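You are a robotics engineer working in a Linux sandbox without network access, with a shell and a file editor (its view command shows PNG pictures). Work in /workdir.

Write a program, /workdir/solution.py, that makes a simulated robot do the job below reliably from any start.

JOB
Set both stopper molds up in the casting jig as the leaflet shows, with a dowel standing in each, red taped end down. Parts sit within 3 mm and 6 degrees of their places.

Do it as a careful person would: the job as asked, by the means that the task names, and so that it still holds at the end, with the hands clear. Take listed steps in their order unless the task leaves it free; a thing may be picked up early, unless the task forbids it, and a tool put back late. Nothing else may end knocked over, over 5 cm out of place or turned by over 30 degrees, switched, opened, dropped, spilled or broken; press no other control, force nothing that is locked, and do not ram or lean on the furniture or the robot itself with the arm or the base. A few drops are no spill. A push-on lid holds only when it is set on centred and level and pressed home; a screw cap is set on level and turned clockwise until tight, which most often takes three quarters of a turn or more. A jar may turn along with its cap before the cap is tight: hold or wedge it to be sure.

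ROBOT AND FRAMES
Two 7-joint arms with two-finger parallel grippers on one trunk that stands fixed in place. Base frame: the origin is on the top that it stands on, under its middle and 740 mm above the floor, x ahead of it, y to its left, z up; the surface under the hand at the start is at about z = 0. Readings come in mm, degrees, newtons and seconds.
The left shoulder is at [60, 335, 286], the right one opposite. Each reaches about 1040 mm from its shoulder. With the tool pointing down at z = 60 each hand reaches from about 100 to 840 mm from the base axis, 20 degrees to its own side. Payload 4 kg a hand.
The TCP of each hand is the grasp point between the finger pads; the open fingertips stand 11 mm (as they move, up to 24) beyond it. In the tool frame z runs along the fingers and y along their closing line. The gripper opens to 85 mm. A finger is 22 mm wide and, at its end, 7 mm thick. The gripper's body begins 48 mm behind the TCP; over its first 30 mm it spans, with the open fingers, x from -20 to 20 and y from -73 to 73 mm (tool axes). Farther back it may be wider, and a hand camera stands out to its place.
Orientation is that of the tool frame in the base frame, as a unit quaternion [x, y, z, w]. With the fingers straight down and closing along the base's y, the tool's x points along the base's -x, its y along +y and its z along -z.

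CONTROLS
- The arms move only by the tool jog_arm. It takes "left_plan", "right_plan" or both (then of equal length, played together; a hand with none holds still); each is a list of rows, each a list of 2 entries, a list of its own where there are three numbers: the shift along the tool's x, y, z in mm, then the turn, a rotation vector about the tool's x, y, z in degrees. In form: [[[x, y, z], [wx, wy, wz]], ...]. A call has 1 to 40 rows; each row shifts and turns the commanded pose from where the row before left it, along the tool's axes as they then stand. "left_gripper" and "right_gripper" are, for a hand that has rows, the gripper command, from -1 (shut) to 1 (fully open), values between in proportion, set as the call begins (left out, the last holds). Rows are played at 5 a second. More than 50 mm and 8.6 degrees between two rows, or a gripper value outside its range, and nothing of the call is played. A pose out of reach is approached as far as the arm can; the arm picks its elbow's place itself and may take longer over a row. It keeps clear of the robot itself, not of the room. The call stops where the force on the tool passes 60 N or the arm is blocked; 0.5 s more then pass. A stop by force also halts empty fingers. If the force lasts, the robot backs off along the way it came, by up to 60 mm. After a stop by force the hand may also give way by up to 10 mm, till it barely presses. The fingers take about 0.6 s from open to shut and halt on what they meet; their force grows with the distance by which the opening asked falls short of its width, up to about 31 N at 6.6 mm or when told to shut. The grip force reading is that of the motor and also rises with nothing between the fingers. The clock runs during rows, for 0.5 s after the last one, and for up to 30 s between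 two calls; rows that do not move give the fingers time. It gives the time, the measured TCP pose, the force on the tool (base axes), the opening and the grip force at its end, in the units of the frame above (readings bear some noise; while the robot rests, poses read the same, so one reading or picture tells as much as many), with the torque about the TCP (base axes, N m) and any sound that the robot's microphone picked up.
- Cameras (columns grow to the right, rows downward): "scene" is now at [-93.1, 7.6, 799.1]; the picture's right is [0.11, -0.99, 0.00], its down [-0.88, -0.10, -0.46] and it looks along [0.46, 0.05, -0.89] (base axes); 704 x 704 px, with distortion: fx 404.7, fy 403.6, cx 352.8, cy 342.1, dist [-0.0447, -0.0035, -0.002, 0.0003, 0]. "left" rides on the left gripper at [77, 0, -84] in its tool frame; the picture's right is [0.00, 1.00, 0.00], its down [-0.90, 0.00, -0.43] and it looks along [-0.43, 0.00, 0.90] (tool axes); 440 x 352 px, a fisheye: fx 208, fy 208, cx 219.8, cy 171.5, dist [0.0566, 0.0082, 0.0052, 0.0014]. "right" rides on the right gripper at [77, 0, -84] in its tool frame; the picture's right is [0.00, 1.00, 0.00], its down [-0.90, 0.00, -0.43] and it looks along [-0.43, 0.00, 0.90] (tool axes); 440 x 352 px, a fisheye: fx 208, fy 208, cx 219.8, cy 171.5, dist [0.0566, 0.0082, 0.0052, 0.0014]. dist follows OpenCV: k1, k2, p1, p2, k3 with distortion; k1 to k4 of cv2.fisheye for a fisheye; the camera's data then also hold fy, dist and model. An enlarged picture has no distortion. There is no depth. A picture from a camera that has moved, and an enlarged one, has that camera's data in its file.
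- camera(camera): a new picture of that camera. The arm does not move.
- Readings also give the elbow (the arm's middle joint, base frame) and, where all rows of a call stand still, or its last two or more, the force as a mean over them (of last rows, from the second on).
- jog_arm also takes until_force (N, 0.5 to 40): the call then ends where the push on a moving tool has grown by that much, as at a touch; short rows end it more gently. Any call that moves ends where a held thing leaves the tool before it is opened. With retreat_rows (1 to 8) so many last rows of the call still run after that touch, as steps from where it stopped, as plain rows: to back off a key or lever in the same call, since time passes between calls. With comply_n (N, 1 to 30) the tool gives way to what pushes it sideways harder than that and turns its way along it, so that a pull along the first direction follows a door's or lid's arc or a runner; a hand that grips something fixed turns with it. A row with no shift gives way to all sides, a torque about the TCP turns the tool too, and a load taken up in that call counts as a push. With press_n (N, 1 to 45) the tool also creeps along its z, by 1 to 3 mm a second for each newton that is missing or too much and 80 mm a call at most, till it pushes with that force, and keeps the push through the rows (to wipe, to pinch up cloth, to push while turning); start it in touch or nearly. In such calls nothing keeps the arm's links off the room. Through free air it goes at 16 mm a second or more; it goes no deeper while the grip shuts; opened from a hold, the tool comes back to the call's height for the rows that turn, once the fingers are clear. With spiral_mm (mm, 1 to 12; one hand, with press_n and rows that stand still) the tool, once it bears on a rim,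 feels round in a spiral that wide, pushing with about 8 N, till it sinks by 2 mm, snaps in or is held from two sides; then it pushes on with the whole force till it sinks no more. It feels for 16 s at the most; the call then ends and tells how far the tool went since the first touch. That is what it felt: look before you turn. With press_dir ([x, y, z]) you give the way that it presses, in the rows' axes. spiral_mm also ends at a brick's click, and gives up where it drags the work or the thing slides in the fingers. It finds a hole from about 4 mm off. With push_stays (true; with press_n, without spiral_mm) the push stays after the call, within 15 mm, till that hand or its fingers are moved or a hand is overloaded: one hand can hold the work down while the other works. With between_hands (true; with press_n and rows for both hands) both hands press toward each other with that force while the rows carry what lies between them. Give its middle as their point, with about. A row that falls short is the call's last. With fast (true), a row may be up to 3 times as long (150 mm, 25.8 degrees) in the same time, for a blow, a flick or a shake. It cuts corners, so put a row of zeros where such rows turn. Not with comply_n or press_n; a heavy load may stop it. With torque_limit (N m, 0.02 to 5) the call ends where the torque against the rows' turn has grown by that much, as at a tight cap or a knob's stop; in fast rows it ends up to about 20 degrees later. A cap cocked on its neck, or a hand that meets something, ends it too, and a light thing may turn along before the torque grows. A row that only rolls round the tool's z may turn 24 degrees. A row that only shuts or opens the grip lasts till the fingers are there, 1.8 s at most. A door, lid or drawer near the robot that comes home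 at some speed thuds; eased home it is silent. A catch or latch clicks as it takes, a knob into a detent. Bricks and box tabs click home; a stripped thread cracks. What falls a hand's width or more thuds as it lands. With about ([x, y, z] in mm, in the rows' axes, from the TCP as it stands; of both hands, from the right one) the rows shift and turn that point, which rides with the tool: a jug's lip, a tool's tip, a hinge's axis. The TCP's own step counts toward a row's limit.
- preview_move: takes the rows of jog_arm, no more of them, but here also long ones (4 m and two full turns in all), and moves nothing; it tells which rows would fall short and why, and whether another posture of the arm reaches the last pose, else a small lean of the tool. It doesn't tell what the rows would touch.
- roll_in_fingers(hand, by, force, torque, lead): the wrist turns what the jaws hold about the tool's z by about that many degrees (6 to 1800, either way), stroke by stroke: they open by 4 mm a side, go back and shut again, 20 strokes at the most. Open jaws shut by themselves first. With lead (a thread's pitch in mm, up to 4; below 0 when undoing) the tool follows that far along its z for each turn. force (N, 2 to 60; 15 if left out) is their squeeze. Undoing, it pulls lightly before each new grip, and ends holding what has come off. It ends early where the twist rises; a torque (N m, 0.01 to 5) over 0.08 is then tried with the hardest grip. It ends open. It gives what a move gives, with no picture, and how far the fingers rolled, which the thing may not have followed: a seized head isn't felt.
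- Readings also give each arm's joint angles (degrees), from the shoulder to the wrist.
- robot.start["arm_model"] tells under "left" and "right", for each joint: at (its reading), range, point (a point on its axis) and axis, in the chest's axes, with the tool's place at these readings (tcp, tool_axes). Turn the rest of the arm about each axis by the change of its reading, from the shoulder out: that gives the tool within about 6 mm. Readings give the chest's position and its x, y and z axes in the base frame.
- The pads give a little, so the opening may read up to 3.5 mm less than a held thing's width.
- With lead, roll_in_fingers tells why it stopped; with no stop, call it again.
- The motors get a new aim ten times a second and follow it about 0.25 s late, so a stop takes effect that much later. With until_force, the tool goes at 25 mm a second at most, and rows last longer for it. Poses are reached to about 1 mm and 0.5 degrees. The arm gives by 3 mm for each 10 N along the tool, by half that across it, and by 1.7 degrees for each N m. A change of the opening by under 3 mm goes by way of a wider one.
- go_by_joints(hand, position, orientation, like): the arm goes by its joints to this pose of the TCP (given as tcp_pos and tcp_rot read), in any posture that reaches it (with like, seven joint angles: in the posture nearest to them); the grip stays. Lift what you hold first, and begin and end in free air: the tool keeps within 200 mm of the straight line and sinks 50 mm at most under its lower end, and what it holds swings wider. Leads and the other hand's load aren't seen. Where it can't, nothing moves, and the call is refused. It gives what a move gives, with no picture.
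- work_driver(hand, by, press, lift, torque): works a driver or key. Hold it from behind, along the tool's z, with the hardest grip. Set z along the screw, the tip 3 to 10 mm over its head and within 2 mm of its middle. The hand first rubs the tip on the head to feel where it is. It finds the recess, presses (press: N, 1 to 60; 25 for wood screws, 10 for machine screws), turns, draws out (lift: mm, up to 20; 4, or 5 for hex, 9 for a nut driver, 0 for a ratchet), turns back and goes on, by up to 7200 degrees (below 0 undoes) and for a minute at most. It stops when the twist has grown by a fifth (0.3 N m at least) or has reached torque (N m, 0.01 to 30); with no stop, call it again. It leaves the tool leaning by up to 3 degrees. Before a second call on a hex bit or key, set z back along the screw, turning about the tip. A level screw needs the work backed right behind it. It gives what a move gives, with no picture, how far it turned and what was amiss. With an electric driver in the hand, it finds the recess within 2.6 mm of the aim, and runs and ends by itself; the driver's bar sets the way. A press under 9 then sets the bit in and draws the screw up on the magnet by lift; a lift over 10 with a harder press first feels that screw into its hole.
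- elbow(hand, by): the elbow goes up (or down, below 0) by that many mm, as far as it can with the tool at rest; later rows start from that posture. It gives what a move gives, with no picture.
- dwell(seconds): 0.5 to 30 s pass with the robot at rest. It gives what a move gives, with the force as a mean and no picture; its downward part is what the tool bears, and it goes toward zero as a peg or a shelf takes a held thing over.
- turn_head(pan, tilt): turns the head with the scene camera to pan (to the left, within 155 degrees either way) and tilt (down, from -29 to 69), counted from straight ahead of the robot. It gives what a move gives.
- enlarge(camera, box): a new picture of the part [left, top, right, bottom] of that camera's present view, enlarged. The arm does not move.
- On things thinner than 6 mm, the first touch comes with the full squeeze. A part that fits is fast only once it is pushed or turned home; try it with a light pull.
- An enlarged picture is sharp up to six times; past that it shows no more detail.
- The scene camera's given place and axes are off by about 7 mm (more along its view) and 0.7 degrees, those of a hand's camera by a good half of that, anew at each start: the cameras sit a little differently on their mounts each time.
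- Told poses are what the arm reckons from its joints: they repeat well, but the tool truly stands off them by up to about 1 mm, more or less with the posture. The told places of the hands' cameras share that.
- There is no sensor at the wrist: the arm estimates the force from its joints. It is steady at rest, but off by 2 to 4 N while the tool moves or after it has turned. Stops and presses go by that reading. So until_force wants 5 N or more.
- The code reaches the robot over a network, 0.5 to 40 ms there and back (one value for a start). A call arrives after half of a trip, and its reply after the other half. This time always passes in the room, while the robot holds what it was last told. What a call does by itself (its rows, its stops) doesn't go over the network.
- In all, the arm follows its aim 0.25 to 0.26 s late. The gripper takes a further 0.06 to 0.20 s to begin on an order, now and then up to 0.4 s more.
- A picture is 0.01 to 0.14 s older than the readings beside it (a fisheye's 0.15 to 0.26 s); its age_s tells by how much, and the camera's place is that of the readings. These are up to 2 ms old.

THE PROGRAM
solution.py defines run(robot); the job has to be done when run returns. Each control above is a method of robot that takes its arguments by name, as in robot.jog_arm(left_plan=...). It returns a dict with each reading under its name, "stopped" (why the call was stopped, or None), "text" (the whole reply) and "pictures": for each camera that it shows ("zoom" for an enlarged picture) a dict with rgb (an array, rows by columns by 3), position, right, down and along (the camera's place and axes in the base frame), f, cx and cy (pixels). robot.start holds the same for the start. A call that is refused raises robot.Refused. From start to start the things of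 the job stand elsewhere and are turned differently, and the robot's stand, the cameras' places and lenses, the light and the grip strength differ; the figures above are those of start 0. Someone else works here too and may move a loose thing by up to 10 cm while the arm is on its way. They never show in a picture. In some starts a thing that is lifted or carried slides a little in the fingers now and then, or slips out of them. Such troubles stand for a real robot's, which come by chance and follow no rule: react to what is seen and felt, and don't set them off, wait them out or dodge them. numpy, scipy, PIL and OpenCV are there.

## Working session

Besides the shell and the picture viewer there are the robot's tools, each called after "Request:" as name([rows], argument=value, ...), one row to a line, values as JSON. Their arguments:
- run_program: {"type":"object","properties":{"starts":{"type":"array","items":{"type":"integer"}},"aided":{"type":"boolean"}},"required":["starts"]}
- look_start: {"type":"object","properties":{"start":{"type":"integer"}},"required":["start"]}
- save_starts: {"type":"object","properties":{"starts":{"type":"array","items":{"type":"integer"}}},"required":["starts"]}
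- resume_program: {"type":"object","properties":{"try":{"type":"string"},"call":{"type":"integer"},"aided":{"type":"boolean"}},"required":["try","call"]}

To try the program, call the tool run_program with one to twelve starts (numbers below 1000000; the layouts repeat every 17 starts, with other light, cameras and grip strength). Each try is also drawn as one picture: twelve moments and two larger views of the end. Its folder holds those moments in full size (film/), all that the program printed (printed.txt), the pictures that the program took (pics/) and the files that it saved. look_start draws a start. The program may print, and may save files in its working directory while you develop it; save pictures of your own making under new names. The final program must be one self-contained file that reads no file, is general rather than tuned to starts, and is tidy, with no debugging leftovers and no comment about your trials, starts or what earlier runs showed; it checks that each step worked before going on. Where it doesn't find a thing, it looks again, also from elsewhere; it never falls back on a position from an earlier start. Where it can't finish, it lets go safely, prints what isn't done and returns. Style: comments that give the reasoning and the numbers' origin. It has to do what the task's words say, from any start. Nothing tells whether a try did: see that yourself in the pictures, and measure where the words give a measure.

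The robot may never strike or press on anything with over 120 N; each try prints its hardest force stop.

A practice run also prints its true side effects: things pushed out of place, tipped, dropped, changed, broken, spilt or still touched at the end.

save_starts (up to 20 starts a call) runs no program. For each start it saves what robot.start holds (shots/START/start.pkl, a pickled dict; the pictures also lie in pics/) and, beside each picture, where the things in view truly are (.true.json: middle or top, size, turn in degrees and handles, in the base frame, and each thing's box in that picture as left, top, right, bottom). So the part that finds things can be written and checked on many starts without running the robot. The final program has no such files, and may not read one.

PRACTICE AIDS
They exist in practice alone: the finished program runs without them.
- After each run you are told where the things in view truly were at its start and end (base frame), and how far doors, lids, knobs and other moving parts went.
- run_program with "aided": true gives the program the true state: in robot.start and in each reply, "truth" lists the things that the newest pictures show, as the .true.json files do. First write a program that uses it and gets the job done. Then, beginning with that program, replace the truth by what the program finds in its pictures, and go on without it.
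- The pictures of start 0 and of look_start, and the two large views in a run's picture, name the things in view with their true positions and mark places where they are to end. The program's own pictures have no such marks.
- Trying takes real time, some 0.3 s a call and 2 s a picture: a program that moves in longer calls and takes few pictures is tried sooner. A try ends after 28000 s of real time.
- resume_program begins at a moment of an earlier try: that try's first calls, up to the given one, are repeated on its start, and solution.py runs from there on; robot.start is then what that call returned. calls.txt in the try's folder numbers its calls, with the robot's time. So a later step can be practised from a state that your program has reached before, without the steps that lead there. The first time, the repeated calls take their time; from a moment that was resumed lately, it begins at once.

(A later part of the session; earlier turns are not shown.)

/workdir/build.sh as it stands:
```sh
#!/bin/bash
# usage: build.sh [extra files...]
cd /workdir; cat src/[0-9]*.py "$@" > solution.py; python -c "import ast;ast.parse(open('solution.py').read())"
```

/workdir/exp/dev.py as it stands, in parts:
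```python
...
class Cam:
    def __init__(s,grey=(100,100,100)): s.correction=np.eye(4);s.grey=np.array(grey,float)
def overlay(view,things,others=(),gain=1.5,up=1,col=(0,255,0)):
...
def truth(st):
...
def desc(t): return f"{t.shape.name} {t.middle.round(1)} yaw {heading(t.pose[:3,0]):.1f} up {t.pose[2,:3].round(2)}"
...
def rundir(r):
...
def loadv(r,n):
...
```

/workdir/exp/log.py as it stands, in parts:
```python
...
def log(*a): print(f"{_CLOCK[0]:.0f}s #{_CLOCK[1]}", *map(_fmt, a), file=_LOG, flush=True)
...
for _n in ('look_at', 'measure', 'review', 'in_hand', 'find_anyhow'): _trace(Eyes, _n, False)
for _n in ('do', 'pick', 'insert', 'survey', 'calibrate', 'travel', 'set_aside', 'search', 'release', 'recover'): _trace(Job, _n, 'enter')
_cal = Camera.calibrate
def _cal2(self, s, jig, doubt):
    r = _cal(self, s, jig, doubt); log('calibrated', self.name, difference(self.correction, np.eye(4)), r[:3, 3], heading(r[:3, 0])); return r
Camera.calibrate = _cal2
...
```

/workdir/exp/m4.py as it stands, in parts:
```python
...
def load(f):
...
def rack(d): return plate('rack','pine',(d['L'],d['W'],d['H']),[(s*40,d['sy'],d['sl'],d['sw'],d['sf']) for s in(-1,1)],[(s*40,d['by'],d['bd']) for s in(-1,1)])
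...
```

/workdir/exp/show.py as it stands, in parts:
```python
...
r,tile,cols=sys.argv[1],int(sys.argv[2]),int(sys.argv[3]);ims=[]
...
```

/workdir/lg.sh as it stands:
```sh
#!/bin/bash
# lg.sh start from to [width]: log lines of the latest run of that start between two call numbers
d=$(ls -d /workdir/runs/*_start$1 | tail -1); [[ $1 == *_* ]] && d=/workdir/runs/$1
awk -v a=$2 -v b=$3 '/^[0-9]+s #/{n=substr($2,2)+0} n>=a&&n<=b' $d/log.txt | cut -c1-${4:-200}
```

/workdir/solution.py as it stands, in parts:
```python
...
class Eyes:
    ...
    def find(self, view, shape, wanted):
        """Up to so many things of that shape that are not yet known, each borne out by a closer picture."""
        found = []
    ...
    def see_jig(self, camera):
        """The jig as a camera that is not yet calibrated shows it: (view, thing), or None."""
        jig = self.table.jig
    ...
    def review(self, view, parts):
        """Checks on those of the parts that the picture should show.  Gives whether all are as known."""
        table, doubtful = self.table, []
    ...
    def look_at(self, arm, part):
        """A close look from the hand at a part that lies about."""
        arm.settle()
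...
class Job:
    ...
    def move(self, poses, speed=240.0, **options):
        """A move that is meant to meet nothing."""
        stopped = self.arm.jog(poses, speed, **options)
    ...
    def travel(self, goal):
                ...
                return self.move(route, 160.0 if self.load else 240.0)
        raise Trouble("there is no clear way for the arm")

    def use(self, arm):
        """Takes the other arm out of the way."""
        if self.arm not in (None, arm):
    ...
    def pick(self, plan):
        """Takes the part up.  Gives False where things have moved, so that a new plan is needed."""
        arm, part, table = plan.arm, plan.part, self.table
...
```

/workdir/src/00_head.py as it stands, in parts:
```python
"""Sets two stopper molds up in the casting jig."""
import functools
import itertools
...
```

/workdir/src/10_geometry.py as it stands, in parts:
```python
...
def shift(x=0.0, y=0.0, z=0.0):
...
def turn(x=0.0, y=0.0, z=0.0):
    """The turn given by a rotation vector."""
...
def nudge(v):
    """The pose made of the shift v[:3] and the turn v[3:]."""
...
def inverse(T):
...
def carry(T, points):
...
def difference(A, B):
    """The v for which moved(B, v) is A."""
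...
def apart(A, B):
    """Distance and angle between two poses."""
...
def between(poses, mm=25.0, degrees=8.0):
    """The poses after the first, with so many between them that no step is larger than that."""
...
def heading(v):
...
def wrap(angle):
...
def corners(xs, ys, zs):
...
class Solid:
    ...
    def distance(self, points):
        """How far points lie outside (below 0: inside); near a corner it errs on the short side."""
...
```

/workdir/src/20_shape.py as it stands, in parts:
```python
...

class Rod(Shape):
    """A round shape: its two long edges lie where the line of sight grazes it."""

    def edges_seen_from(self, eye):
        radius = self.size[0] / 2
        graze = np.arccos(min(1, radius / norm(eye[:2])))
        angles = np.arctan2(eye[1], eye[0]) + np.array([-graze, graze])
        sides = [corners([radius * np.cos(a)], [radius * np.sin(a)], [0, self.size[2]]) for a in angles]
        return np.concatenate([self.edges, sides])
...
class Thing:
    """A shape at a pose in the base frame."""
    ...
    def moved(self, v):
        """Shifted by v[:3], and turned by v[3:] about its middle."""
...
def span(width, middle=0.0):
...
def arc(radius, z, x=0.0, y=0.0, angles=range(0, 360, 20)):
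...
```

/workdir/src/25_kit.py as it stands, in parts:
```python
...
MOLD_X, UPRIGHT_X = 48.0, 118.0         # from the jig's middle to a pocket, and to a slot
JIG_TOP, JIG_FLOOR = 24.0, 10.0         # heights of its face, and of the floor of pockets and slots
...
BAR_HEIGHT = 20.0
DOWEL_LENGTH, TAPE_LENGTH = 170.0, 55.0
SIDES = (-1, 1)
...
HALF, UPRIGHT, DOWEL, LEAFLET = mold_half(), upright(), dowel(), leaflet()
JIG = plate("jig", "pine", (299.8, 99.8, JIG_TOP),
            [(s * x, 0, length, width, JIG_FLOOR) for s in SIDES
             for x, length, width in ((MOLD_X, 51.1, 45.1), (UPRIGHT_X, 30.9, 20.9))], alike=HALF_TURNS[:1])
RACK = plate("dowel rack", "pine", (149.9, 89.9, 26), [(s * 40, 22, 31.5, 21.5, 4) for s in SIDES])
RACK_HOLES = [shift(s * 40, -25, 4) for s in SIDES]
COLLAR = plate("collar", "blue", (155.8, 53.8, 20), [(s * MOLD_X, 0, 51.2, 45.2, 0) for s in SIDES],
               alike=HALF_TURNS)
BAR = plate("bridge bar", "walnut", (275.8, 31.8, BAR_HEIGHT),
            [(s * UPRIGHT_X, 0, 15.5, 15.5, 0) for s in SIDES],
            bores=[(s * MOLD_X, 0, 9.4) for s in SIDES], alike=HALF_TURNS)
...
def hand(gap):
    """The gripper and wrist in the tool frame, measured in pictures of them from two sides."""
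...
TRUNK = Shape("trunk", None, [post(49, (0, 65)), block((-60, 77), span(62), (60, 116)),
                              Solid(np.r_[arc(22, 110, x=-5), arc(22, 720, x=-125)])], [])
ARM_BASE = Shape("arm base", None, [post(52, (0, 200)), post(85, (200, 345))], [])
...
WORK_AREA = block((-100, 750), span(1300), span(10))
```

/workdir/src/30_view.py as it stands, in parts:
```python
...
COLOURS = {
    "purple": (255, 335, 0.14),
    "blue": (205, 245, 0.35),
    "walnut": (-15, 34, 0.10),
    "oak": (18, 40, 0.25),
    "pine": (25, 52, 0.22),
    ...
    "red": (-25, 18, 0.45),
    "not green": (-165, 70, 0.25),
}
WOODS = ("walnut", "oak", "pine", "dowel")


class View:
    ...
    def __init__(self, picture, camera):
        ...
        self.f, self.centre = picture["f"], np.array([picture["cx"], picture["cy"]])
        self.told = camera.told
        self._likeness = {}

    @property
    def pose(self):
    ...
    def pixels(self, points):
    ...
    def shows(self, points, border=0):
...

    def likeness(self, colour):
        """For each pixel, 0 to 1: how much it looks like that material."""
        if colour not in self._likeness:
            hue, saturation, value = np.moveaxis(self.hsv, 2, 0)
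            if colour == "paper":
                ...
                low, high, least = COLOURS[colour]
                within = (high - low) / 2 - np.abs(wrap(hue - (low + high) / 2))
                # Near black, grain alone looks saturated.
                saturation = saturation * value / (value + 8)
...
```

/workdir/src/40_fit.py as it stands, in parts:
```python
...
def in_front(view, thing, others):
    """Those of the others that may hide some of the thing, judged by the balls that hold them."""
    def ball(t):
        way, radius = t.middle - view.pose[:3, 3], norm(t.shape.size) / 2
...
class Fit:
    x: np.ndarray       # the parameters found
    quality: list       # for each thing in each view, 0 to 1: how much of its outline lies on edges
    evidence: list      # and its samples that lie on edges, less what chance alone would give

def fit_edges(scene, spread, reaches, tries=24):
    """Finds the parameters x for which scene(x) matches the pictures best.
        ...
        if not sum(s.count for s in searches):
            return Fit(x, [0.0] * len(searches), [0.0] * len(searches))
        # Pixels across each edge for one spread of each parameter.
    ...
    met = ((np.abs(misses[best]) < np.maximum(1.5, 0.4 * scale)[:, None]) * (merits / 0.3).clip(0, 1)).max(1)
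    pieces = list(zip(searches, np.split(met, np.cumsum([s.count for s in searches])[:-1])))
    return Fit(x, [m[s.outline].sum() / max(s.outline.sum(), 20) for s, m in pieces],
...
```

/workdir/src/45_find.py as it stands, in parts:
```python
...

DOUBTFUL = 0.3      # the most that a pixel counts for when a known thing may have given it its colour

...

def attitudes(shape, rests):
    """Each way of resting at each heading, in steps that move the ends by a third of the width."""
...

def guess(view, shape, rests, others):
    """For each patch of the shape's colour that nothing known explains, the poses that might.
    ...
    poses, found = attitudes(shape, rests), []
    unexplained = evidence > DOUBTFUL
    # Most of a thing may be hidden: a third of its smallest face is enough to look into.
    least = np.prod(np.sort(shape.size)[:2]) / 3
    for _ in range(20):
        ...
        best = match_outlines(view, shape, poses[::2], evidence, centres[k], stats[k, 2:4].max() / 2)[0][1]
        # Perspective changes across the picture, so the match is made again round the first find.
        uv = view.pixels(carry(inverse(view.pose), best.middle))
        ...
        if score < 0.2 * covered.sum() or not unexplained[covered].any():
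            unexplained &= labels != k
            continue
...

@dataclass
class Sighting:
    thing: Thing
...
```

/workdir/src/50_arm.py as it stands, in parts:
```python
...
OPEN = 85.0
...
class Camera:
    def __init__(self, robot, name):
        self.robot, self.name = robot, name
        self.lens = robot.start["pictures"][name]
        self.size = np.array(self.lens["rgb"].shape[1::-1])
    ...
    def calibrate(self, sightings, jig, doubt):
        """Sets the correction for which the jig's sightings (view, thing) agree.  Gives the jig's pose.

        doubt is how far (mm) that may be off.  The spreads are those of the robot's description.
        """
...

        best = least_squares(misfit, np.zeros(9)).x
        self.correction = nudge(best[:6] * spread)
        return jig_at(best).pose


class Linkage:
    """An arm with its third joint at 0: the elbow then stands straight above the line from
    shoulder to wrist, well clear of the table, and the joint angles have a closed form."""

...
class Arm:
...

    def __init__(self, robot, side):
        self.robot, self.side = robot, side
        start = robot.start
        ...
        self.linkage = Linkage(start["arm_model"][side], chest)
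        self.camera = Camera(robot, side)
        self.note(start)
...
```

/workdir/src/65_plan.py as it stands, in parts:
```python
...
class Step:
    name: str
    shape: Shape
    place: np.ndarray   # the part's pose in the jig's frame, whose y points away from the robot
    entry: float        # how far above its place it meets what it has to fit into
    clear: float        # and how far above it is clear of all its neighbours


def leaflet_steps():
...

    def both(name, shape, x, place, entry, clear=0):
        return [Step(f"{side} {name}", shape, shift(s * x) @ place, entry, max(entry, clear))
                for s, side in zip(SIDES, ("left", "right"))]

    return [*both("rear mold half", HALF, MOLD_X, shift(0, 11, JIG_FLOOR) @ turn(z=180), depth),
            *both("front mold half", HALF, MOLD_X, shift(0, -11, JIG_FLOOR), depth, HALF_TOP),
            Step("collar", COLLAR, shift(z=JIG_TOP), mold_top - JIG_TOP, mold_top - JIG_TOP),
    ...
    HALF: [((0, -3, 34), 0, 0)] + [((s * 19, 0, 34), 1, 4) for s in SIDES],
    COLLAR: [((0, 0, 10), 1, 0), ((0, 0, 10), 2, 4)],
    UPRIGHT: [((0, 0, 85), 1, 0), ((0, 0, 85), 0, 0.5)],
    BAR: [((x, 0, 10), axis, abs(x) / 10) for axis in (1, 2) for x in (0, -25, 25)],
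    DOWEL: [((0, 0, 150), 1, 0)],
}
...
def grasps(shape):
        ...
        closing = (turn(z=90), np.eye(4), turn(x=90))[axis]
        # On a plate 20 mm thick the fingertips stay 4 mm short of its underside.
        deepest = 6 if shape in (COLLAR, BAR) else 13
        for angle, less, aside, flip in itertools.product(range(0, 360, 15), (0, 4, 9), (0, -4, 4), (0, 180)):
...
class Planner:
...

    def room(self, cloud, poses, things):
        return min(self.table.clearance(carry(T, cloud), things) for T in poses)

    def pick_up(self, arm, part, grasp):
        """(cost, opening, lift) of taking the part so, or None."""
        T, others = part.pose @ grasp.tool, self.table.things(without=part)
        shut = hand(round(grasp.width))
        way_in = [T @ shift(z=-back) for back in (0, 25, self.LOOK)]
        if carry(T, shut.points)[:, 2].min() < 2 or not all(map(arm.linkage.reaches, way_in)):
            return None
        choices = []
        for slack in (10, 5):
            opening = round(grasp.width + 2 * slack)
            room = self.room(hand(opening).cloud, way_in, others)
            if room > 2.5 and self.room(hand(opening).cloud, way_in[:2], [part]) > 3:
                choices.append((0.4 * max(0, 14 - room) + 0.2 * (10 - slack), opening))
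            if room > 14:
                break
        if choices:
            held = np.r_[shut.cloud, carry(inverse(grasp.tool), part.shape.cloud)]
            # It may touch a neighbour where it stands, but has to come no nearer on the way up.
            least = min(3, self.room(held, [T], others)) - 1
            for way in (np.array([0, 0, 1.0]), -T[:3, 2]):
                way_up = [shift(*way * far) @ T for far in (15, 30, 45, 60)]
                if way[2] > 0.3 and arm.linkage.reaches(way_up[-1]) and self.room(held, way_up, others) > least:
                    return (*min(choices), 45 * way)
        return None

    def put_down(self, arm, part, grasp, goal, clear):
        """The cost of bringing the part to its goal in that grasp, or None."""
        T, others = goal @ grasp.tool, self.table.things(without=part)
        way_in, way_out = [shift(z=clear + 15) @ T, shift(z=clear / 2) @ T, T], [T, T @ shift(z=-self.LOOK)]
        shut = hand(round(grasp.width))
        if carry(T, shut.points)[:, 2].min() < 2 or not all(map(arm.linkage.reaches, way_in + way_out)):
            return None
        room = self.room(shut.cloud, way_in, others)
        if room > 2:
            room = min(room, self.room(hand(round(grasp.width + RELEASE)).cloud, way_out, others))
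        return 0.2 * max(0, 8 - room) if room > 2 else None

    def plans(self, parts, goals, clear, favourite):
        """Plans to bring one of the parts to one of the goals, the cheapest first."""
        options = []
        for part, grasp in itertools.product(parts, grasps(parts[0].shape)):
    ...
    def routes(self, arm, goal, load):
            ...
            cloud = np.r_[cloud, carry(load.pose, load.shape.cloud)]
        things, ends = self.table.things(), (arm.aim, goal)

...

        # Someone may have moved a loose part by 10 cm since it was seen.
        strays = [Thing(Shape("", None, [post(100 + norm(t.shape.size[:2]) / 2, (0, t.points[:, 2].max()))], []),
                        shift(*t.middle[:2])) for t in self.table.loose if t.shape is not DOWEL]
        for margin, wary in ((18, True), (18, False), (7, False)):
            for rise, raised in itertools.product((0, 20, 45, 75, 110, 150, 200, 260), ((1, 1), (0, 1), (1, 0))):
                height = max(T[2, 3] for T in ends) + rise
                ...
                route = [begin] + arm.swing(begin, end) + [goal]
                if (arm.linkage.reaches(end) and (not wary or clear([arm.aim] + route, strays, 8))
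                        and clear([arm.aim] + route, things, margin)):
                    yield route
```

```bash
cd /workdir && ./lg.sh 4 261 293 | grep -v -E 'travel|preview'; echo; ./lg.sh 6 30 71 | grep -v travel;  ./lg.sh 6 113 160 | grep -v -E 'travel|servo'
```

```text
320s #261 measure -> <upright [335.1 98.7 72.8] yaw -90.0 up [0 0 1]> q0.98 f0.99 e533 (0.3)
320s #261 placed left upright [0.34 0.19 0.82 -0.05 -0.21 -0.03] 0.98 0.99
320s #261 > do right upright
320s #261 > pick Plan(left <upright [267.8 -321.7 62.1] yaw 117.1 up [-0.01 0 1]> tcp [267.8 -321.5 96.0] lean 0/0 cam -63/90 w 20 gc 0.0 open 40 cost 1.6)
327s #265 review -> True (0.1)
329s #268 look_at -> <upright [266.9 -321.5 63.0] yaw 117.4 up [0.01 -0 1]> q1.00 f1.00 e207 (0.1)
334s #272 look_at -> <upright [266.8 -321.4 62.8] yaw 117.2 up [0.01 -0 1]> q0.98 f1.00 e161 (0.1)
336s #274 pick -> True (0.4)
336s #274 > insert right upright T([335.2 -137.6 10] cam -90 lean 180)
346s #282 measure -> <upright [335.7 -137.1 104.5] yaw -90.1 up [0 -0 1]> q0.63 f0.96 e388 (0.3)
346s #282 hold changed [-0.08 0.36 1.52 -0.03 -0.47 0.29]
349s #286 measure -> <upright [335.1 -137.8 88.4] yaw -90.1 up [-0 -0 1]> q0.70 f0.97 e428 (0.3)
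349s #286 hold changed [-0.05 -0.56 1.18 0.1 0.01 0.35]
349s #286 servo [0.21 0.1 1.63 -0.12 -0.16 0.15] [-0.44 0.24 0.45]
351s #287 lowered -4 True [0.31 0.1 -12.27 -0.12 -0.16 0.15] [-1.2 0.4 1.4] [56.0 42.0 -6 81.0 5 58.0 -154.0]
368s #288 spiral [0.59 0.67 -11.97 0.44 0.09 1.2] [-0.1 0.9 9.1]
372s #293 measure -> <upright [334.9 -137.4 80.4] yaw -90.3 up [0 -0 1]> q0.57 f0.99 e443 (0.3)
372s #293 placed right upright [-0.33 -0 8.37 -0.14 0.09 -0.33] 0.57 0.99
372s #293 > do bridge bar
372s #293 > pick Plan(left <bridge bar [150.9 -151.4 10.66] yaw 53.0 up [-0 -0 1]> tcp [150.9 -151.3 27.8] lean 0/0 cam -127/90 w 32 gc 0.0 open 52 cost 0.4)

33s #30 see_jig left -> [pic30 <jig [331.7 -6.87 11.76] yaw -90.2 up [0 -0 1]>] (0.6)
38s #34 see_jig left -> [pic34 <jig [332.0 -17.51 11.79] yaw -90.3 up [-0 -0 1]>] (0.7)
38s #34 calibrated left [6.7 -1.91 -2.49 0.14 -1.78 3.82] [331.2 -14.46 0] -94.4
38s #34 > pick Plan(left <mold half [447.2 65.5 23.0] yaw -78.2 up [-0 0 1]> tcp [444.2 64.9 41.8] lean 0/0 cam -168/-4 w 50 gc 0.0 open 70 cost 0.4)
42s #39 find pic38 collar 1 -> [<collar [433.2 268.8 11.76] yaw 111.2 up [0.01 0 1]>] (0.1)
42s #41 find pic38 mold half 2 -> [<mold half [305.2 198.0 25.8] yaw -122.7 up [-0 -0 1]> <mold half [437.7 72.0 24.7] yaw -78.3 up [-0 -0 1]>] (1.2)
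42s #41 review -> False (1.4)
42s #41 pick -> False (1.4)
42s #41 > pick Plan(left <mold half [437.7 72.0 24.7] yaw -78.3 up [-0 -0 1]> tcp [434.8 71.3 43.5] lean 0/0 cam -168/-4 w 50 gc 0.0 open 70 cost 0.4)
46s #45 review -> True (0.1)
49s #48 look_at -> <mold half [437.9 70.8 24.7] yaw -78.3 up [-0.01 0 1]> q0.98 f1.00 e236 (0.2)
54s #52 look_at -> <mold half [438.5 70.0 24.6] yaw -78.4 up [-0.01 0.01 1]> q0.95 f0.99 e192 (0.2)
57s #54 pick -> True (0.6)
57s #54 > insert left rear mold half T([345.8 32.5 10] cam 86 lean 180)
65s #59 measure -> <mold half [339.9 31.3 66.3] yaw 82.0 up [0 -0.01 1]> q0.95 f0.98 e555 (0.2)
65s #59 hold changed [-5.12 1.03 1.37 0.28 0.47 3.13]
67s #63 measure -> <mold half [345.9 31.3 49.6] yaw 84.7 up [0.01 -0.01 1]> q0.94 f0.99 e586 (0.2)
67s #63 hold changed [0.08 0.96 1.75 0.15 0.43 0.4]
67s #63 servo [-0.23 1.17 1.42 -0.29 0.52 0.84] [-0.13 0.4 -0.35]
68s #64 servo [-0.03 0.17 1.5 -0.29 0.4 0.84] [-0.19 0.22 -0.25]
70s #65 lowered -4 True [0.07 0.27 -12.2 -0.29 0.4 0.84] [0 -1.7 -1.4] [28.0 37.0 -25.0 110.0 23.0 39.0 -65.0]
87s #66 spiral [0.61 1.48 -12.06 -0.05 0.75 2.1] [4 -1.8 7.9]
91s #71 measure -> <mold half [345.3 33.0 44.1] yaw 83.2 up [-0.01 -0.03 1]> q0.13 f0.48 e305 (0.3)
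91s #71 placed left rear mold half [0.13 0.12 11.13 -0.85 -1.82 -2.32] 0.13 0.48
91s #71 > do right rear mold half
91s #71 > pick Plan(left <mold half [305.2 198.0 25.8] yaw -122.7 up [-0 -0 1]> tcp [302.7 199.6 44.6] lean 0/0 cam -33/176 w 50 gc 0.0 open 70 cost 1.0)
138s #113 pick -> True (0.6)
138s #113 > insert right rear mold half T([338.4 -63.2 10] cam 86 lean 180)
143s #118 measure -> <mold half [341.5 -58.4 69.0] yaw 84.0 up [-0 0 1]> q0.84 f0.99 e548 (0.3)
143s #118 hold changed [-0.87 3.57 -0.62 0.08 0.14 1.42]
146s #122 measure -> <mold half [340.5 -62.0 52.0] yaw 85.0 up [-0 -0.01 1]> q0.85 f0.98 e481 (0.2)
146s #122 hold changed [-0.41 -0.41 -0.32 0.36 -0.46 0.16]
152s #129 lowered -4 True [-0.43 -0.82 -15.14 -0.4 0.44 0.45] [-0.1 -0.3 -0.4] [2 52.0 -66.0 116.0 60.0 55.0 76.0]
159s #130 STOPPED stopped in row 1 (right hand): it sank and bears again, or is held from two sides; the commanded pose is now the measured one
159s #130 spiral [0.11 3.58 -1.41 0.52 0.53 0.33] [-1.5 -3.2 -1.4]
163s #135 measure -> <mold half [338.1 -67.7 34.3] yaw 85.3 up [0.01 -0.01 1]> q0.97 f0.96 e600 (0.3)
163s #135 placed right rear mold half [-0.16 -4.41 1.35 0.36 -0.56 -0.29] 0.97 0.96
163s #135 > do left front mold half
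163s #135 > pick Plan(right <mold half [303.4 176.2 24.2] yaw -122.6 up [0.01 0.01 1]> tcp [297.4 180.2 52.0] lean 0/0 cam 147/176 w 50 gc 2.9 open 70 cost 5.0)
168s #140 find pic139 collar 1 -> [<collar [431.8 253.3 10.84] yaw 111.8 up [-0 -0.01 1]>] (0.2)
168s #140 review -> False (0.3)
168s #140 pick -> False (0.4)
168s #140 > pick Plan(right <mold half [303.4 176.2 24.2] yaw -122.6 up [0.01 0.01 1]> tcp [297.4 180.2 52.0] lean 0/0 cam 147/176 w 50 gc 2.9 open 70 cost 5.0)
172s #144 review -> True (0.1)
175s #147 look_at -> <mold half [304.3 181.5 24.2] yaw -122.2 up [0 0.01 1]> q0.98 f0.99 e248 (0.2)
179s #151 look_at -> <mold half [303.8 181.5 23.9] yaw -122.1 up [-0 0 1]> q0.89 f0.99 e189 (0.2)
184s #153 STOPPED stopped in row 6 (right hand): the held thing left the tool; the commanded pose is now the measured one
184s #153 ! pick Dropped('the part left the fingers')
184s #153 ! do Dropped('the part left the fingers')
185s #155 > do left front mold half
185s #155 > survey
192s #159 find pic158 collar 1 -> [<collar [441.6 262.2 11.06] yaw 111.3 up [0 -0.01 1]>] (0.2)
```

```bash
cd /workdir && grep -a -E '^(265|266|267) ' runs/011_start0/calls.log | cut -c1-420; grep -a -E '^(266|270|278) ' runs/011_start0/truth.log | grep -o "('upright[^)]*)" ; grep -a -E '^(152|153) ' runs/011_start6/calls.log | sed 's/left_tcp_pos.*right_tcp_pos/right_tcp_pos/' | cut -c1-400;  python exp/show.py 0 400 4 266 273 278 279; cp /tmp/a.png /tmp/a1.png; python exp/show.py 6 400 4 26 30 34 154;  cp /tmp/a.png /tmp/a2.png; python exp/show.py 4 400 4 281 282 285 286; python -c "
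import cv2,numpy as np
cv2.imwrite('/tmp/a.png',np.vstack([cv2.imread(f) for f in('/tmp/a1.png','/tmp/a2.png','/tmp/a.png')]))"
```

```text
265 jog_arm {'left_plan': 40, 'left_gripper': -1.0} time_s: 357.0 | left_tcp_pos: [390.0, 26.0, 194.9] | left_tcp_rot: [0.997, -0.073, 0.003, -0.003] | left_contact_force: [-2.4, 2.5, -1.8] | left_ft_torque: [-0.73, -0.59, -0.44] | left_finger_gap: 0.0 | left_grasp_force: 23.0 | left_joint angles: [15.4, 31.6, -42.0, 94.8, 23.7, 62.8, -55.8] | left_elbow: [271.0, 279.0, 647.0] | right_tcp_pos: [231.9, -641.4, 398.8] 
266 enlarge {'camera': 'left', 'box': [114, 22, 324, 226]} 1.65 times; it has an f, cx and cy of its own
267 jog_arm {'left_plan': 1, 'left_gripper': -0.05882352941176472} time_s: 358.2 | left_tcp_pos: [390.0, 26.0, 194.9] | left_tcp_rot: [0.997, -0.074, 0.003, -0.003] | left_contact_force: [-2.7, 2.4, -1.8] | left_mean force: [-2.61, 2.4, -1.76] | left_ft_torque: [-0.69, -0.61, -0.45] | left_finger_gap: 39.9 | left_grasp_force: 0.0 | left_joint angles: [15.4, 31.6, -42.0, 94.8, 23.7, 62.8, -55.8] | left_elbow: [271.0, 
('upright', [302.0, -271.0, 62.0], 99.0, 0)
('upright', [513.0, 6.0, 57.0], 180.0, 39)
('upright', [302.0, -271.0, 62.0], 99.0, 0)
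('upright', [513.0, 6.0, 57.0], 180.0, 39)
('upright', [302.0, -271.0, 62.0], 99.0, 0)
('upright', [513.0, 6.0, 57.0], 180.0, 39)
152 jog_arm {'right_plan': 1, 'right_gripper': -1.0} time_s: 181.2 | right_tcp_pos: [298.1, 185.5, 52.4] | right_tcp_rot: [0.277, 0.961, -0.002, 0.002] | right_contact_force: [-1.6, -1.2, 0.0] | right_mean force: [-1.62, -1.08, -0.09] | right_ft_torque: [0.05, -0.35, -0.01] | right_finger_gap: 51.3 | right_grasp_force: 23.6 | right_joint angles: [40.6, 61.7, -52.1, 76.9, 50.1, 65.6, 49.2] | right_
153 jog_arm {'right_plan': 6, 'right_gripper': -1.0} time_s: 183.6 | right_tcp_pos: [297.7, 185.6, 97.0] | right_tcp_rot: [0.277, 0.961, -0.002, 0.002] | right_contact_force: [-0.4, -0.3, -0.3] | right_ft_torque: [-0.11, -0.15, -0.16] | right_finger_gap: 0.0 | right_grasp_force: 18.5 | right_joint angles: [40.0, 58.6, -54.8, 75.0, 48.0, 70.4, 50.7] | right_elbow: [337.9, -107.1, 509.0] | right joi
```

View /tmp/a.png

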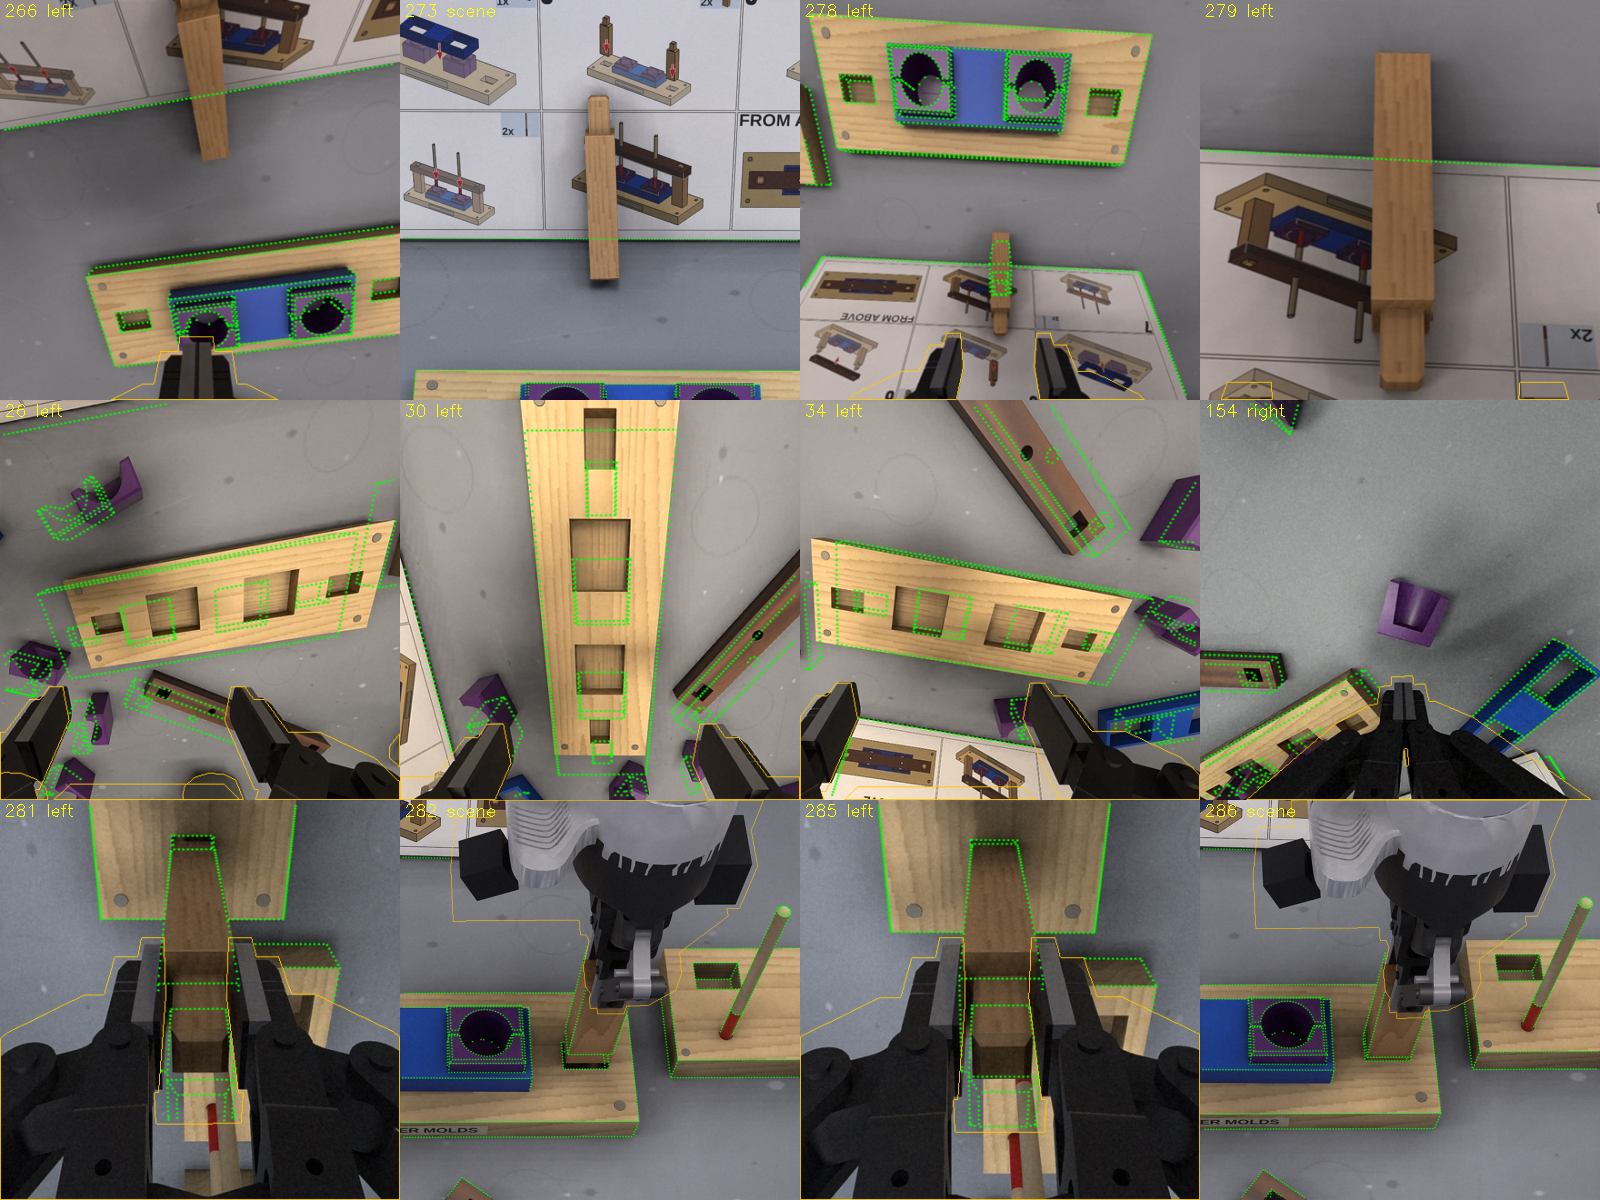

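```bash
cd /workdir
cat > /tmp/t.py <<'E'
exec(open('/workdir/exp/dev.py').read())
for st,n in((4,281),(4,285),(4,86),(4,344),(4,311)):
    v=loadv(st,n);held=v.things[-1];K=v.things[:-1]+v.hands;tcp=v.hands[0 if v.camera.name=='left' else 1].pose
    R=[]
    for dx,dz,ry in itertools.product((-8,0,8),(-8,0,8),(-8,0,8)):
        t=Thing(held.shape,tcp@shift(dx,0,dz)@turn(y=ry)@inverse(tcp)@held.pose);s=refine(v,t,K,[3]*6,6)
        R.append((int(s.evidence),round(float(s.quality),2),difference(inverse(tcp)@s.thing.pose@inverse(held.pose)@tcp,np.eye(4)).round(1)))
    R.sort(key=lambda r:-r[0]);print(n,held.shape.name,R[0],[r[0] for r in R[:14]])
v=loadv(0,25+1);print([t.shape.name for t in v.things])
for n in (23,24):
    v=loadv(0,n);rack=[t for t in v.things if t.shape is RACK][0]
    for h in RACK_HOLES:
        s=refine(v,Thing(DOWEL,rack.pose@h),v.things,(2, 2, 1, 1.5, 1.5, 0.1), 8);print(n,desc(s.thing),s.quality,s.filled,s.evidence)
E
python /tmp/t.py; python exp/show.py 0 400 3 22 23 24
```

```text
281 upright (128, 0.91, array([ 0.1,  0.5, 14.4, -0.2, -0.7, -0.4])) [128, 127, 126, 123, 93, 93, 86, 83, 80, 79, 70, 69, 68, 68]
285 upright (134, 0.95, array([-0.7,  0.2, 13. , -0.1,  0. , -0.7])) [134, 133, 130, 121, 118, 91, 90, 84, 81, 78, 72, 68, 67, 66]
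86 mold half (160, 0.97, array([-1. ,  0.6,  1.3,  0.1,  3. ,  0.1])) [160, 158, 158, 157, 157, 156, 156, 156, 156, 156, 155, 155, 153, 87]
344 dowel (70, 0.91, array([ 7.6, -0.7, -4.8,  0.2, -7.8, -0.8])) [70, 68, 65, 64, 61, 61, 61, 59, 54, 47, 46, 45, 45, 40]
311 bridge bar (92, 0.95, array([ 0.9,  1.7, -0.2, -0.1,  0.3, -0.6])) [92, 92, 91, 89, 88, 88, 87, 82, 82, 81, 81, 78, 77, 77]
['trunk', 'arm base', 'arm base', 'leaflet', 'leaflet', 'jig', 'dowel rack', 'collar', 'mold half', 'mold half', 'mold half', 'mold half', 'bridge bar', 'upright', 'dowel', 'dowel']
23 dowel [ 360.8 -228.7   88.4] yaw -90.1 up [-0.  0.  1.] 0.9568965517241379 1.0 79.15001
23 dowel [ 360.7 -308.7   88.4] yaw -90.1 up [-0.  0.  1.] 0.9547254360788237 1.0 83.13124
24 dowel [ 360.6 -228.7   88.5] yaw -90.1 up [-0.  0.  1.] 0.0 0.0 4.55
24 dowel [ 360.7 -308.7   88.4] yaw -90.1 up [-0.  0.  1.] 0.9678684870402018 1.0 83.02481
```

View /tmp/a.png

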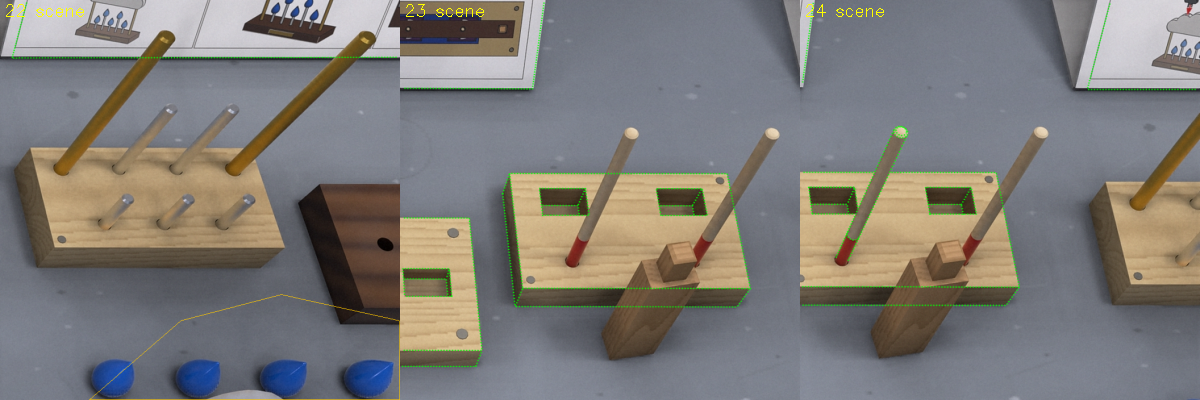

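```bash
cd /workdir && cat > /tmp/t.py <<'E'
exec(open('/workdir/exp/dev.py').read())
for st in (0,1,3,4,5,6):
    acc={}
    for f in sorted(glob.glob(rundir(st)+'/v*.pkl'),key=lambda f:int(f.split('/v')[-1][:-4]))[22::2]:
        v=loadv(st,int(f.split('/v')[-1][:-4]));al=v.things+v.hands
        for t in v.things:
            if t.shape in(JIG,RACK,UPRIGHT,BAR,DOWEL):
                m=(cv2.erode(v.mask([t]),np.ones((7,7)))>0)&~grown(v.mask([o for o in al if o is not t and o.shape not in((JIG,RACK,LEAFLET) if t.shape not in(JIG,RACK) else ())]),8)
                h=v.hsv[m];h=h[(h[:,1]>.1)&(abs(wrap(h[:,0]-25))<40)]
                if len(h)>50: acc.setdefault(v.camera.name,{}).setdefault(t.shape.colour,[]).append(wrap(h[np.random.randint(len(h),size=300),0]))
    for c,d in acc.items(): print(st,c[:5].ljust(5),*[f"{k} {np.percentile(np.concatenate(d[k]),[3,15,50,85,97]).round(1)}" for k in('pine','oak','walnut') if k in d])
E
python /tmp/t.py
```

```text
0 left  pine [32.7 34.3 35.3 36.7 37.6] oak [28.1 29.1 30.  30.8 31.4] walnut [12.2 15.8 19.9 22.4 23. ]
0 scene pine [31.9 34.4 35.9 37.  37.9] oak [28.3 29.1 29.9 30.6 31.5] walnut [17.5 20.5 22.2 23.3 24.2]
0 right pine [33.2 34.8 36.1 37.5 38.9] oak [28.3 29.5 31.1 32.3 33.3] walnut [13.2 16.9 20.3 22.8 24.8]
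1 right pine [31.  33.3 34.9 36.4 38. ] oak [25.1 27.8 30.  32.  33.1] walnut [ 8.4 15.5 20.4 23.9 29.7]
1 scene pine [33.  34.2 35.  35.9 38.2] oak [28.2 29.1 30.  30.9 32.1] walnut [15.7 18.3 20.8 22.5 23.7]
1 left  pine [32.9 34.6 35.4 36.1 36.8] oak [19.5 27.4 30.3 31.3 32. ] walnut [16.  18.8 21.3 22.9 24. ]
3 scene pine [31.1 33.9 35.4 36.8 39.6] oak [27.7 29.  30.3 31.6 33.5] walnut [16.6 19.5 22.2 24.5 26.1]
3 right pine [32.7 34.5 35.5 36.7 37.8] oak [18.9 22.3 30.2 31.  31.7] walnut [13.8 18.3 21.3 22.7 24.1]
3 left  pine [31.4 34.4 35.4 36.5 37.1] oak [29.5 30.3 31.  31.6 32.5] walnut [13.8 16.6 19.8 22.1 23.4]
4 scene pine [32.5 34.2 35.2 36.3 37.8] oak [23.8 28.8 30.  31.  32.4] walnut [15.3 19.4 21.9 23.2 24.4]
4 right pine [32.3 34.3 35.2 36.  36.7] oak [23.2 28.7 29.7 30.2 30.4] walnut [11.2 15.7 20.8 30.3 30.7]
4 left  pine [31.7 33.9 35.1 36.3 37.5] oak [27.9 29.1 30.3 31.7 33.3] walnut [13.6 18.  21.5 23.5 26.2]
5 right pine [33.6 34.6 35.6 36.9 37.7] walnut [17.5 19.2 21.9 23.2 23.8]
5 scene pine [34.2 35.4 37.2 37.8 38.8] walnut [16.4 19.5 22.4 23.9 24.6]
6 left  pine [30.6 34.8 36.2 37.4 37.9] walnut [16.  19.5 22.2 23.6 25.2]
6 right pine [31.7 34.3 35.7 37.2 38.5] walnut [12.2 17.9 21.2 23.6 27.3]
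6 scene pine [34.4 35.9 36.7 37.2 37.6] oak [30.  30.4 30.8 31.5 32. ] walnut [18.9 19.8 21.  21.9 22.4]
```

```bash
cd /workdir && python - <<'E'
from sub import *
sub('30_view.py','''WOODS = ("walnut", "oak", "pine", "dowel")
''','''# The woods lie close together (walnut 21, oak 30, pine 36), but keep within these narrower hues.
WOODS = {"walnut": (-15, 26.3), "oak": (26.3, 32.9), "pine": (31, 52), "dowel": (-20, 52)}
''')
sub('30_view.py','''    def likeness(self, colour):''','''    def hue_within(self, low, high):
        """By how many degrees each pixel's hue lies within that range."""
        return (high - low) / 2 - np.abs(wrap(self.hsv[..., 0] - (low + high) / 2))

    def likeness(self, colour):''')
sub('30_view.py','hue, saturation, value = np.moveaxis','_, saturation, value = np.moveaxis')
sub('30_view.py','''                within = (high - low) / 2 - np.abs(wrap(hue - (low + high) / 2))
''','''                within = self.hue_within(low, high)
''')
cut('40_fit.py','    quality: list ','def fit_edges','''    # For each thing in each view:
    outline: np.ndarray     # the number of samples on its outline,
    met: np.ndarray         # how many of these lie on an edge,
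    evidence: np.ndarray    # and how many of all its samples do, less what chance alone would give


''')
sub('40_fit.py','    x: np.ndarray       # the','    x: np.ndarray           # the')
sub('40_fit.py','return Fit(x, [0.0] * len(searches), [0.0] * len(searches))','return Fit(x, *np.zeros((3, len(searches))))')
cut('40_fit.py','    pieces = list(zip(',None,'''    pieces = zip(searches, np.split(met, np.cumsum([s.count for s in searches])[:-1]))
    return Fit(x, *np.transpose([(s.outline.sum(), m[s.outline].sum(), s.weight * (m - 0.35).sum()) for s, m in pieces]))


''')
cut('45_find.py','DOUBTFUL = 0.3','def attitudes','''DOUBTFUL = 0.3      # the most that a pixel counts for when something else may have given it its colour

# How far a thing may be from where it is thought to be (3 shifts, 3 turns).
LYING_FLAT = (5, 5, 0.7, 0.2, 0.2, 5)
ANYHOW = (3, 3, 3, 3, 3, 3)
# What is left of a camera's error after calibration; the arms are true to about 1 mm.
CAMERA_ERROR = (1, 1, 1, 0.25, 0.25, 0.3)


def colour_evidence(view, colour, others):
    """For each pixel, from 1 (a thing of that colour shows here) to -1 (none can be here)."""
    def showing(colours, margin):
        return grown(view.mask([t for t in others if t.shape.colour in colours]), margin)

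    evidence = 2 * view.likeness(colour) - 1
    if colour in WOODS:
        distinct = cv2.GaussianBlur(view.hue_within(*WOODS[colour]).clip(-1, 1), (0, 0), 1.2)
        # A dowel is made of pine, and does not stand out from it.
        on_wood = distinct * (colour != "dowel")
        evidence = np.minimum(evidence, np.where(showing(WOODS, 2), on_wood, distinct.clip(DOUBTFUL)))
    # The leaflets show all the parts' colours.
    evidence = np.where(showing(["paper"], 2), evidence.clip(None, DOUBTFUL), evidence)
    # What lies behind a known thing is not ruled out, only less likely than what can be seen.
    evidence = np.where(showing(COLOURS, 0), evidence.clip(-0.2), evidence)
    taken = [colour, None] + ["dowel"] * (colour in ("red", "walnut"))
    return np.where(showing(taken, 1), -0.1, evidence).astype(np.float32)


def patches(view, shape, mask):
    """The patches in the mask that may be of the shape, the largest first: (pixels, centre, radius)."""
    count, labels, stats, centres = cv2.connectedComponentsWithStats(mask.astype(np.uint8))
    spots = view.at_height(np.nan_to_num(centres), 0)
    areas = stats[:, cv2.CC_STAT_AREA] * (norm(spots - view.pose[:3, 3], axis=1) / view.f) ** 2
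    # Most of a thing may be hidden: a third of its smallest face is enough to look into.
    least = max(np.prod(np.sort(shape.size)[:2]) / 3, 100)
    for k in sorted(range(1, count), key=lambda k: -areas[k]):
        if areas[k] > least and (shape is LEAFLET or WORK_AREA.distance(spots[k]) < 0):
            yield labels == k, centres[k], stats[k, 2:4].max() / 2


''')
cut('45_find.py','    # Most of a thing may be hidden: a third of its smallest face is enough to look into.\n    least = np.prod','        # Perspective changes','''    for _ in range(16):
        patch, uv, radius = next(patches(view, shape, unexplained), [None] * 3)
        if patch is None:
            break
        best = match_outlines(view, shape, poses[::2], evidence, uv, radius)[0][1]
''')
sub('45_find.py','unexplained &= labels != k','unexplained &= ~patch')
sub('45_find.py','unexplained = evidence > DOUBTFUL','unexplained = evidence > 0.5')
sub('45_find.py','''def guess(view''','''def near(thing, other, mm, degrees):
    return thing.shape is other.shape and bool(np.all(np.less(mismatch(thing, other), (mm, degrees))))


def guess(view''')
cut('45_find.py','@dataclass\nclass Sighting',None,'''def guess_anyhow(views, shape, spot, others):
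    """Poses near the spot, leaning any way, in which the shape lies within its colour in all the views.

    others lists for each view what else it shows.  Many poses drawn by chance climb uphill,
    and the worse half is dropped again and again.
    """
    rng = np.random.default_rng(0)
    model = shape.cloud[rng.choice(len(shape.cloud), 90)] - shape.middle
    if shape is DOWEL:
        model = corners([0], [0], np.linspace(0, DOWEL_LENGTH, 60)) - shape.middle
    taped = ((model[:, 2] + shape.middle[2] < TAPE_LENGTH) & (shape is DOWEL)).astype(int)
    sharp = [np.dstack([colour_evidence(view, c, known) for c in (shape.colour, "red")])
             for view, known in zip(views, others)]

    def lookup(maps, points, layer):
        found = []
        for view, evidence in zip(views, maps):
            local = carry(inverse(view.pose), points)
            u, v = np.moveaxis(view.pixels(local).round().clip(0, view.size - 1).astype(int), -1, 0)
            found.append(np.where(view.shows(local), evidence[v, u, layer], -0.1))
        return np.mean(found, axis=0)

    # Each pose begins with one of its points at a place that has the colour in most views.
    grid = spot * [1, 1, 0] + corners(range(-150, 151, 4), range(-150, 151, 4), range(2, 160, 4))
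    votes = lookup(sharp, grid, taped.max())
    if votes.max() < 0.4:
        return []
    seeds, count = grid[votes > 0.7 * votes.max()], 3200
    turns = Rotation.random(count, rng).as_matrix()
    anchors = rng.choice(model[taped == taped.max()], count)
    middles = rng.choice(seeds, count) - np.einsum("nij,nj->ni", turns, anchors)

    def merit(maps, turns, middles):
        points = middles[:, None] + model @ turns.transpose(0, 2, 1)
        return lookup(maps, points, taped).mean(1) + 0.05 * (points[..., 2].min(1) + 1).clip(None, 0)

    for stride in np.geomspace(7, 1, 6):
        maps = [cv2.GaussianBlur(evidence, (0, 0), 0.5 * stride * view.f / norm(spot - view.pose[:3, 3]))
                for view, evidence in zip(views, sharp)]
        merits = merit(maps, turns, middles)
        for _ in range(30):
            steps = rng.normal(size=(2, len(turns), 3)) * stride * rng.random((2, len(turns), 1))
            tried = (turns @ Rotation.from_rotvec(steps[0] * 2 / (shape.size.sum() - shape.size)).as_matrix(),
                     middles + steps[1])
            gain = merit(maps, *tried) - merits
            turns[gain > 0], middles[gain > 0] = tried[0][gain > 0], tried[1][gain > 0]
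            merits += gain.clip(0)
        better = np.argsort(-merits)[:len(merits) // 2]
        turns, middles = turns[better], middles[better]
    distinct = []
    for R, middle in zip(turns, middles):
        thing = Thing(shape, pose(middle, R) @ shift(*-shape.middle))
        if not any(near(thing, other, 5, 12) for other in distinct):
            distinct.append(thing)
    return distinct[:10]


def look_alikes(thing):
    """The thing turned by quarter turns in each way that leaves its outline much the same."""
    shape, found = thing.shape, [thing]
    for R in Rotation.create_group("O").as_matrix():
        other = Thing(shape, thing.pose @ pose(shape.middle, R) @ shift(*-shape.middle))
        if np.all(np.abs(R) @ shape.size < 1.65 * shape.size) and not any(near(other, f, 1, 1) for f in found):
            found.append(other)
    return found[1:]


@dataclass
class Sighting:
    thing: Thing
    quality: float      # 0 to 1: how much of its outline lies on edges
    filled: float       # 0 to 1: how much of what should show of it has its colour
    evidence: float

    @property
    def likely(self):
        return self.quality > 0.55 and self.filled > 0.75

    @property
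    def sure(self):
        return self.quality > 0.8 and self.filled > 0.85


def best_of(sightings):
    return max(sightings, key=lambda sighting: sighting.evidence)


def points_in_view(view, thing, others):
    """Those of the points spread over the thing that lie in the picture and behind nothing else."""
    points = carry(thing.pose, thing.shape.cloud)
    points = points[view.shows(carry(inverse(view.pose), points))]
    return points[~hidden(view, points, in_front(view, thing, others), 0.3)]


def filled(views, thing, others):
    coloured = [np.zeros(2)]
    for view in views:
        uv = view.pixels(carry(inverse(view.pose), points_in_view(view, thing, others)))
        u, v = uv.round().astype(int).T
        inner = cv2.erode(view.mask([thing]), None)[v, u] > 0
        coloured.append(view.likeness(thing.shape.colour)[v, u][inner] > 0.4)
    return float(np.concatenate(coloured).mean())


def refine(views, thing, others, spread, reach, anchors=()):
    """Fits the thing to the pictures; spread is how far it may be off, reach how far to look for edges.

    Each camera is a little off in its own way.  Anchors, things whose poses are known and which
    show in the same pictures, take that error out.
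    """
    with_errors = len(views) > 1 or len(anchors) > 0
    centre = shift(*thing.middle)

    def scene(x):
        entries = []
        for view, error in zip(views, x[6:].reshape(-1, 6) if with_errors else [np.zeros(6)]):
            E = centre @ nudge(error) @ inverse(centre)
            shown = [Thing(t.shape, E @ t.pose) for t in (thing.moved(x[:6]), *anchors)]
            entries += [(view, t, others + [s for s in shown if s is not t]) for t in shown]
        return entries

    fit = fit_edges(scene, np.r_[spread, CAMERA_ERROR * len(views) * with_errors], np.geomspace(reach, 0.6, 3))
    own, found = slice(None, None, 1 + len(anchors)), thing.moved(fit.x[:6])
    return Sighting(found, fit.met[own].sum() / max(fit.outline[own].sum(), 20),
                    filled(views, found, others + list(anchors)), fit.evidence[own].sum())


''')
# each view knows the robot's own body at the time
sub('30_view.py','''        self.told = camera.told
''','''        self.told = camera.told
        self.robot = [thing for arm in camera.arms for thing in arm.body()]     # as it stood then
''')
sub('40_fit.py','''    """Those of the others that may hide some of the thing, judged by the balls that hold them."""
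''','''    """What may hide some of the thing, of the others and the robot, judged by the balls that hold them."""
    others = others + view.robot

''')
sub('45_find.py','[t for t in others if t.shape.colour in colours]','[t for t in others + view.robot if t.shape.colour in colours]')
sub('45_find.py','''    others lists for each view what else it shows.  Many poses drawn by chance climb uphill,
    and the worse half is dropped again and again.
''','''    Many poses drawn by chance climb uphill, and the worse half is dropped again and again.
''')
sub('45_find.py','''    sharp = [np.dstack([colour_evidence(view, c, known) for c in (shape.colour, "red")])
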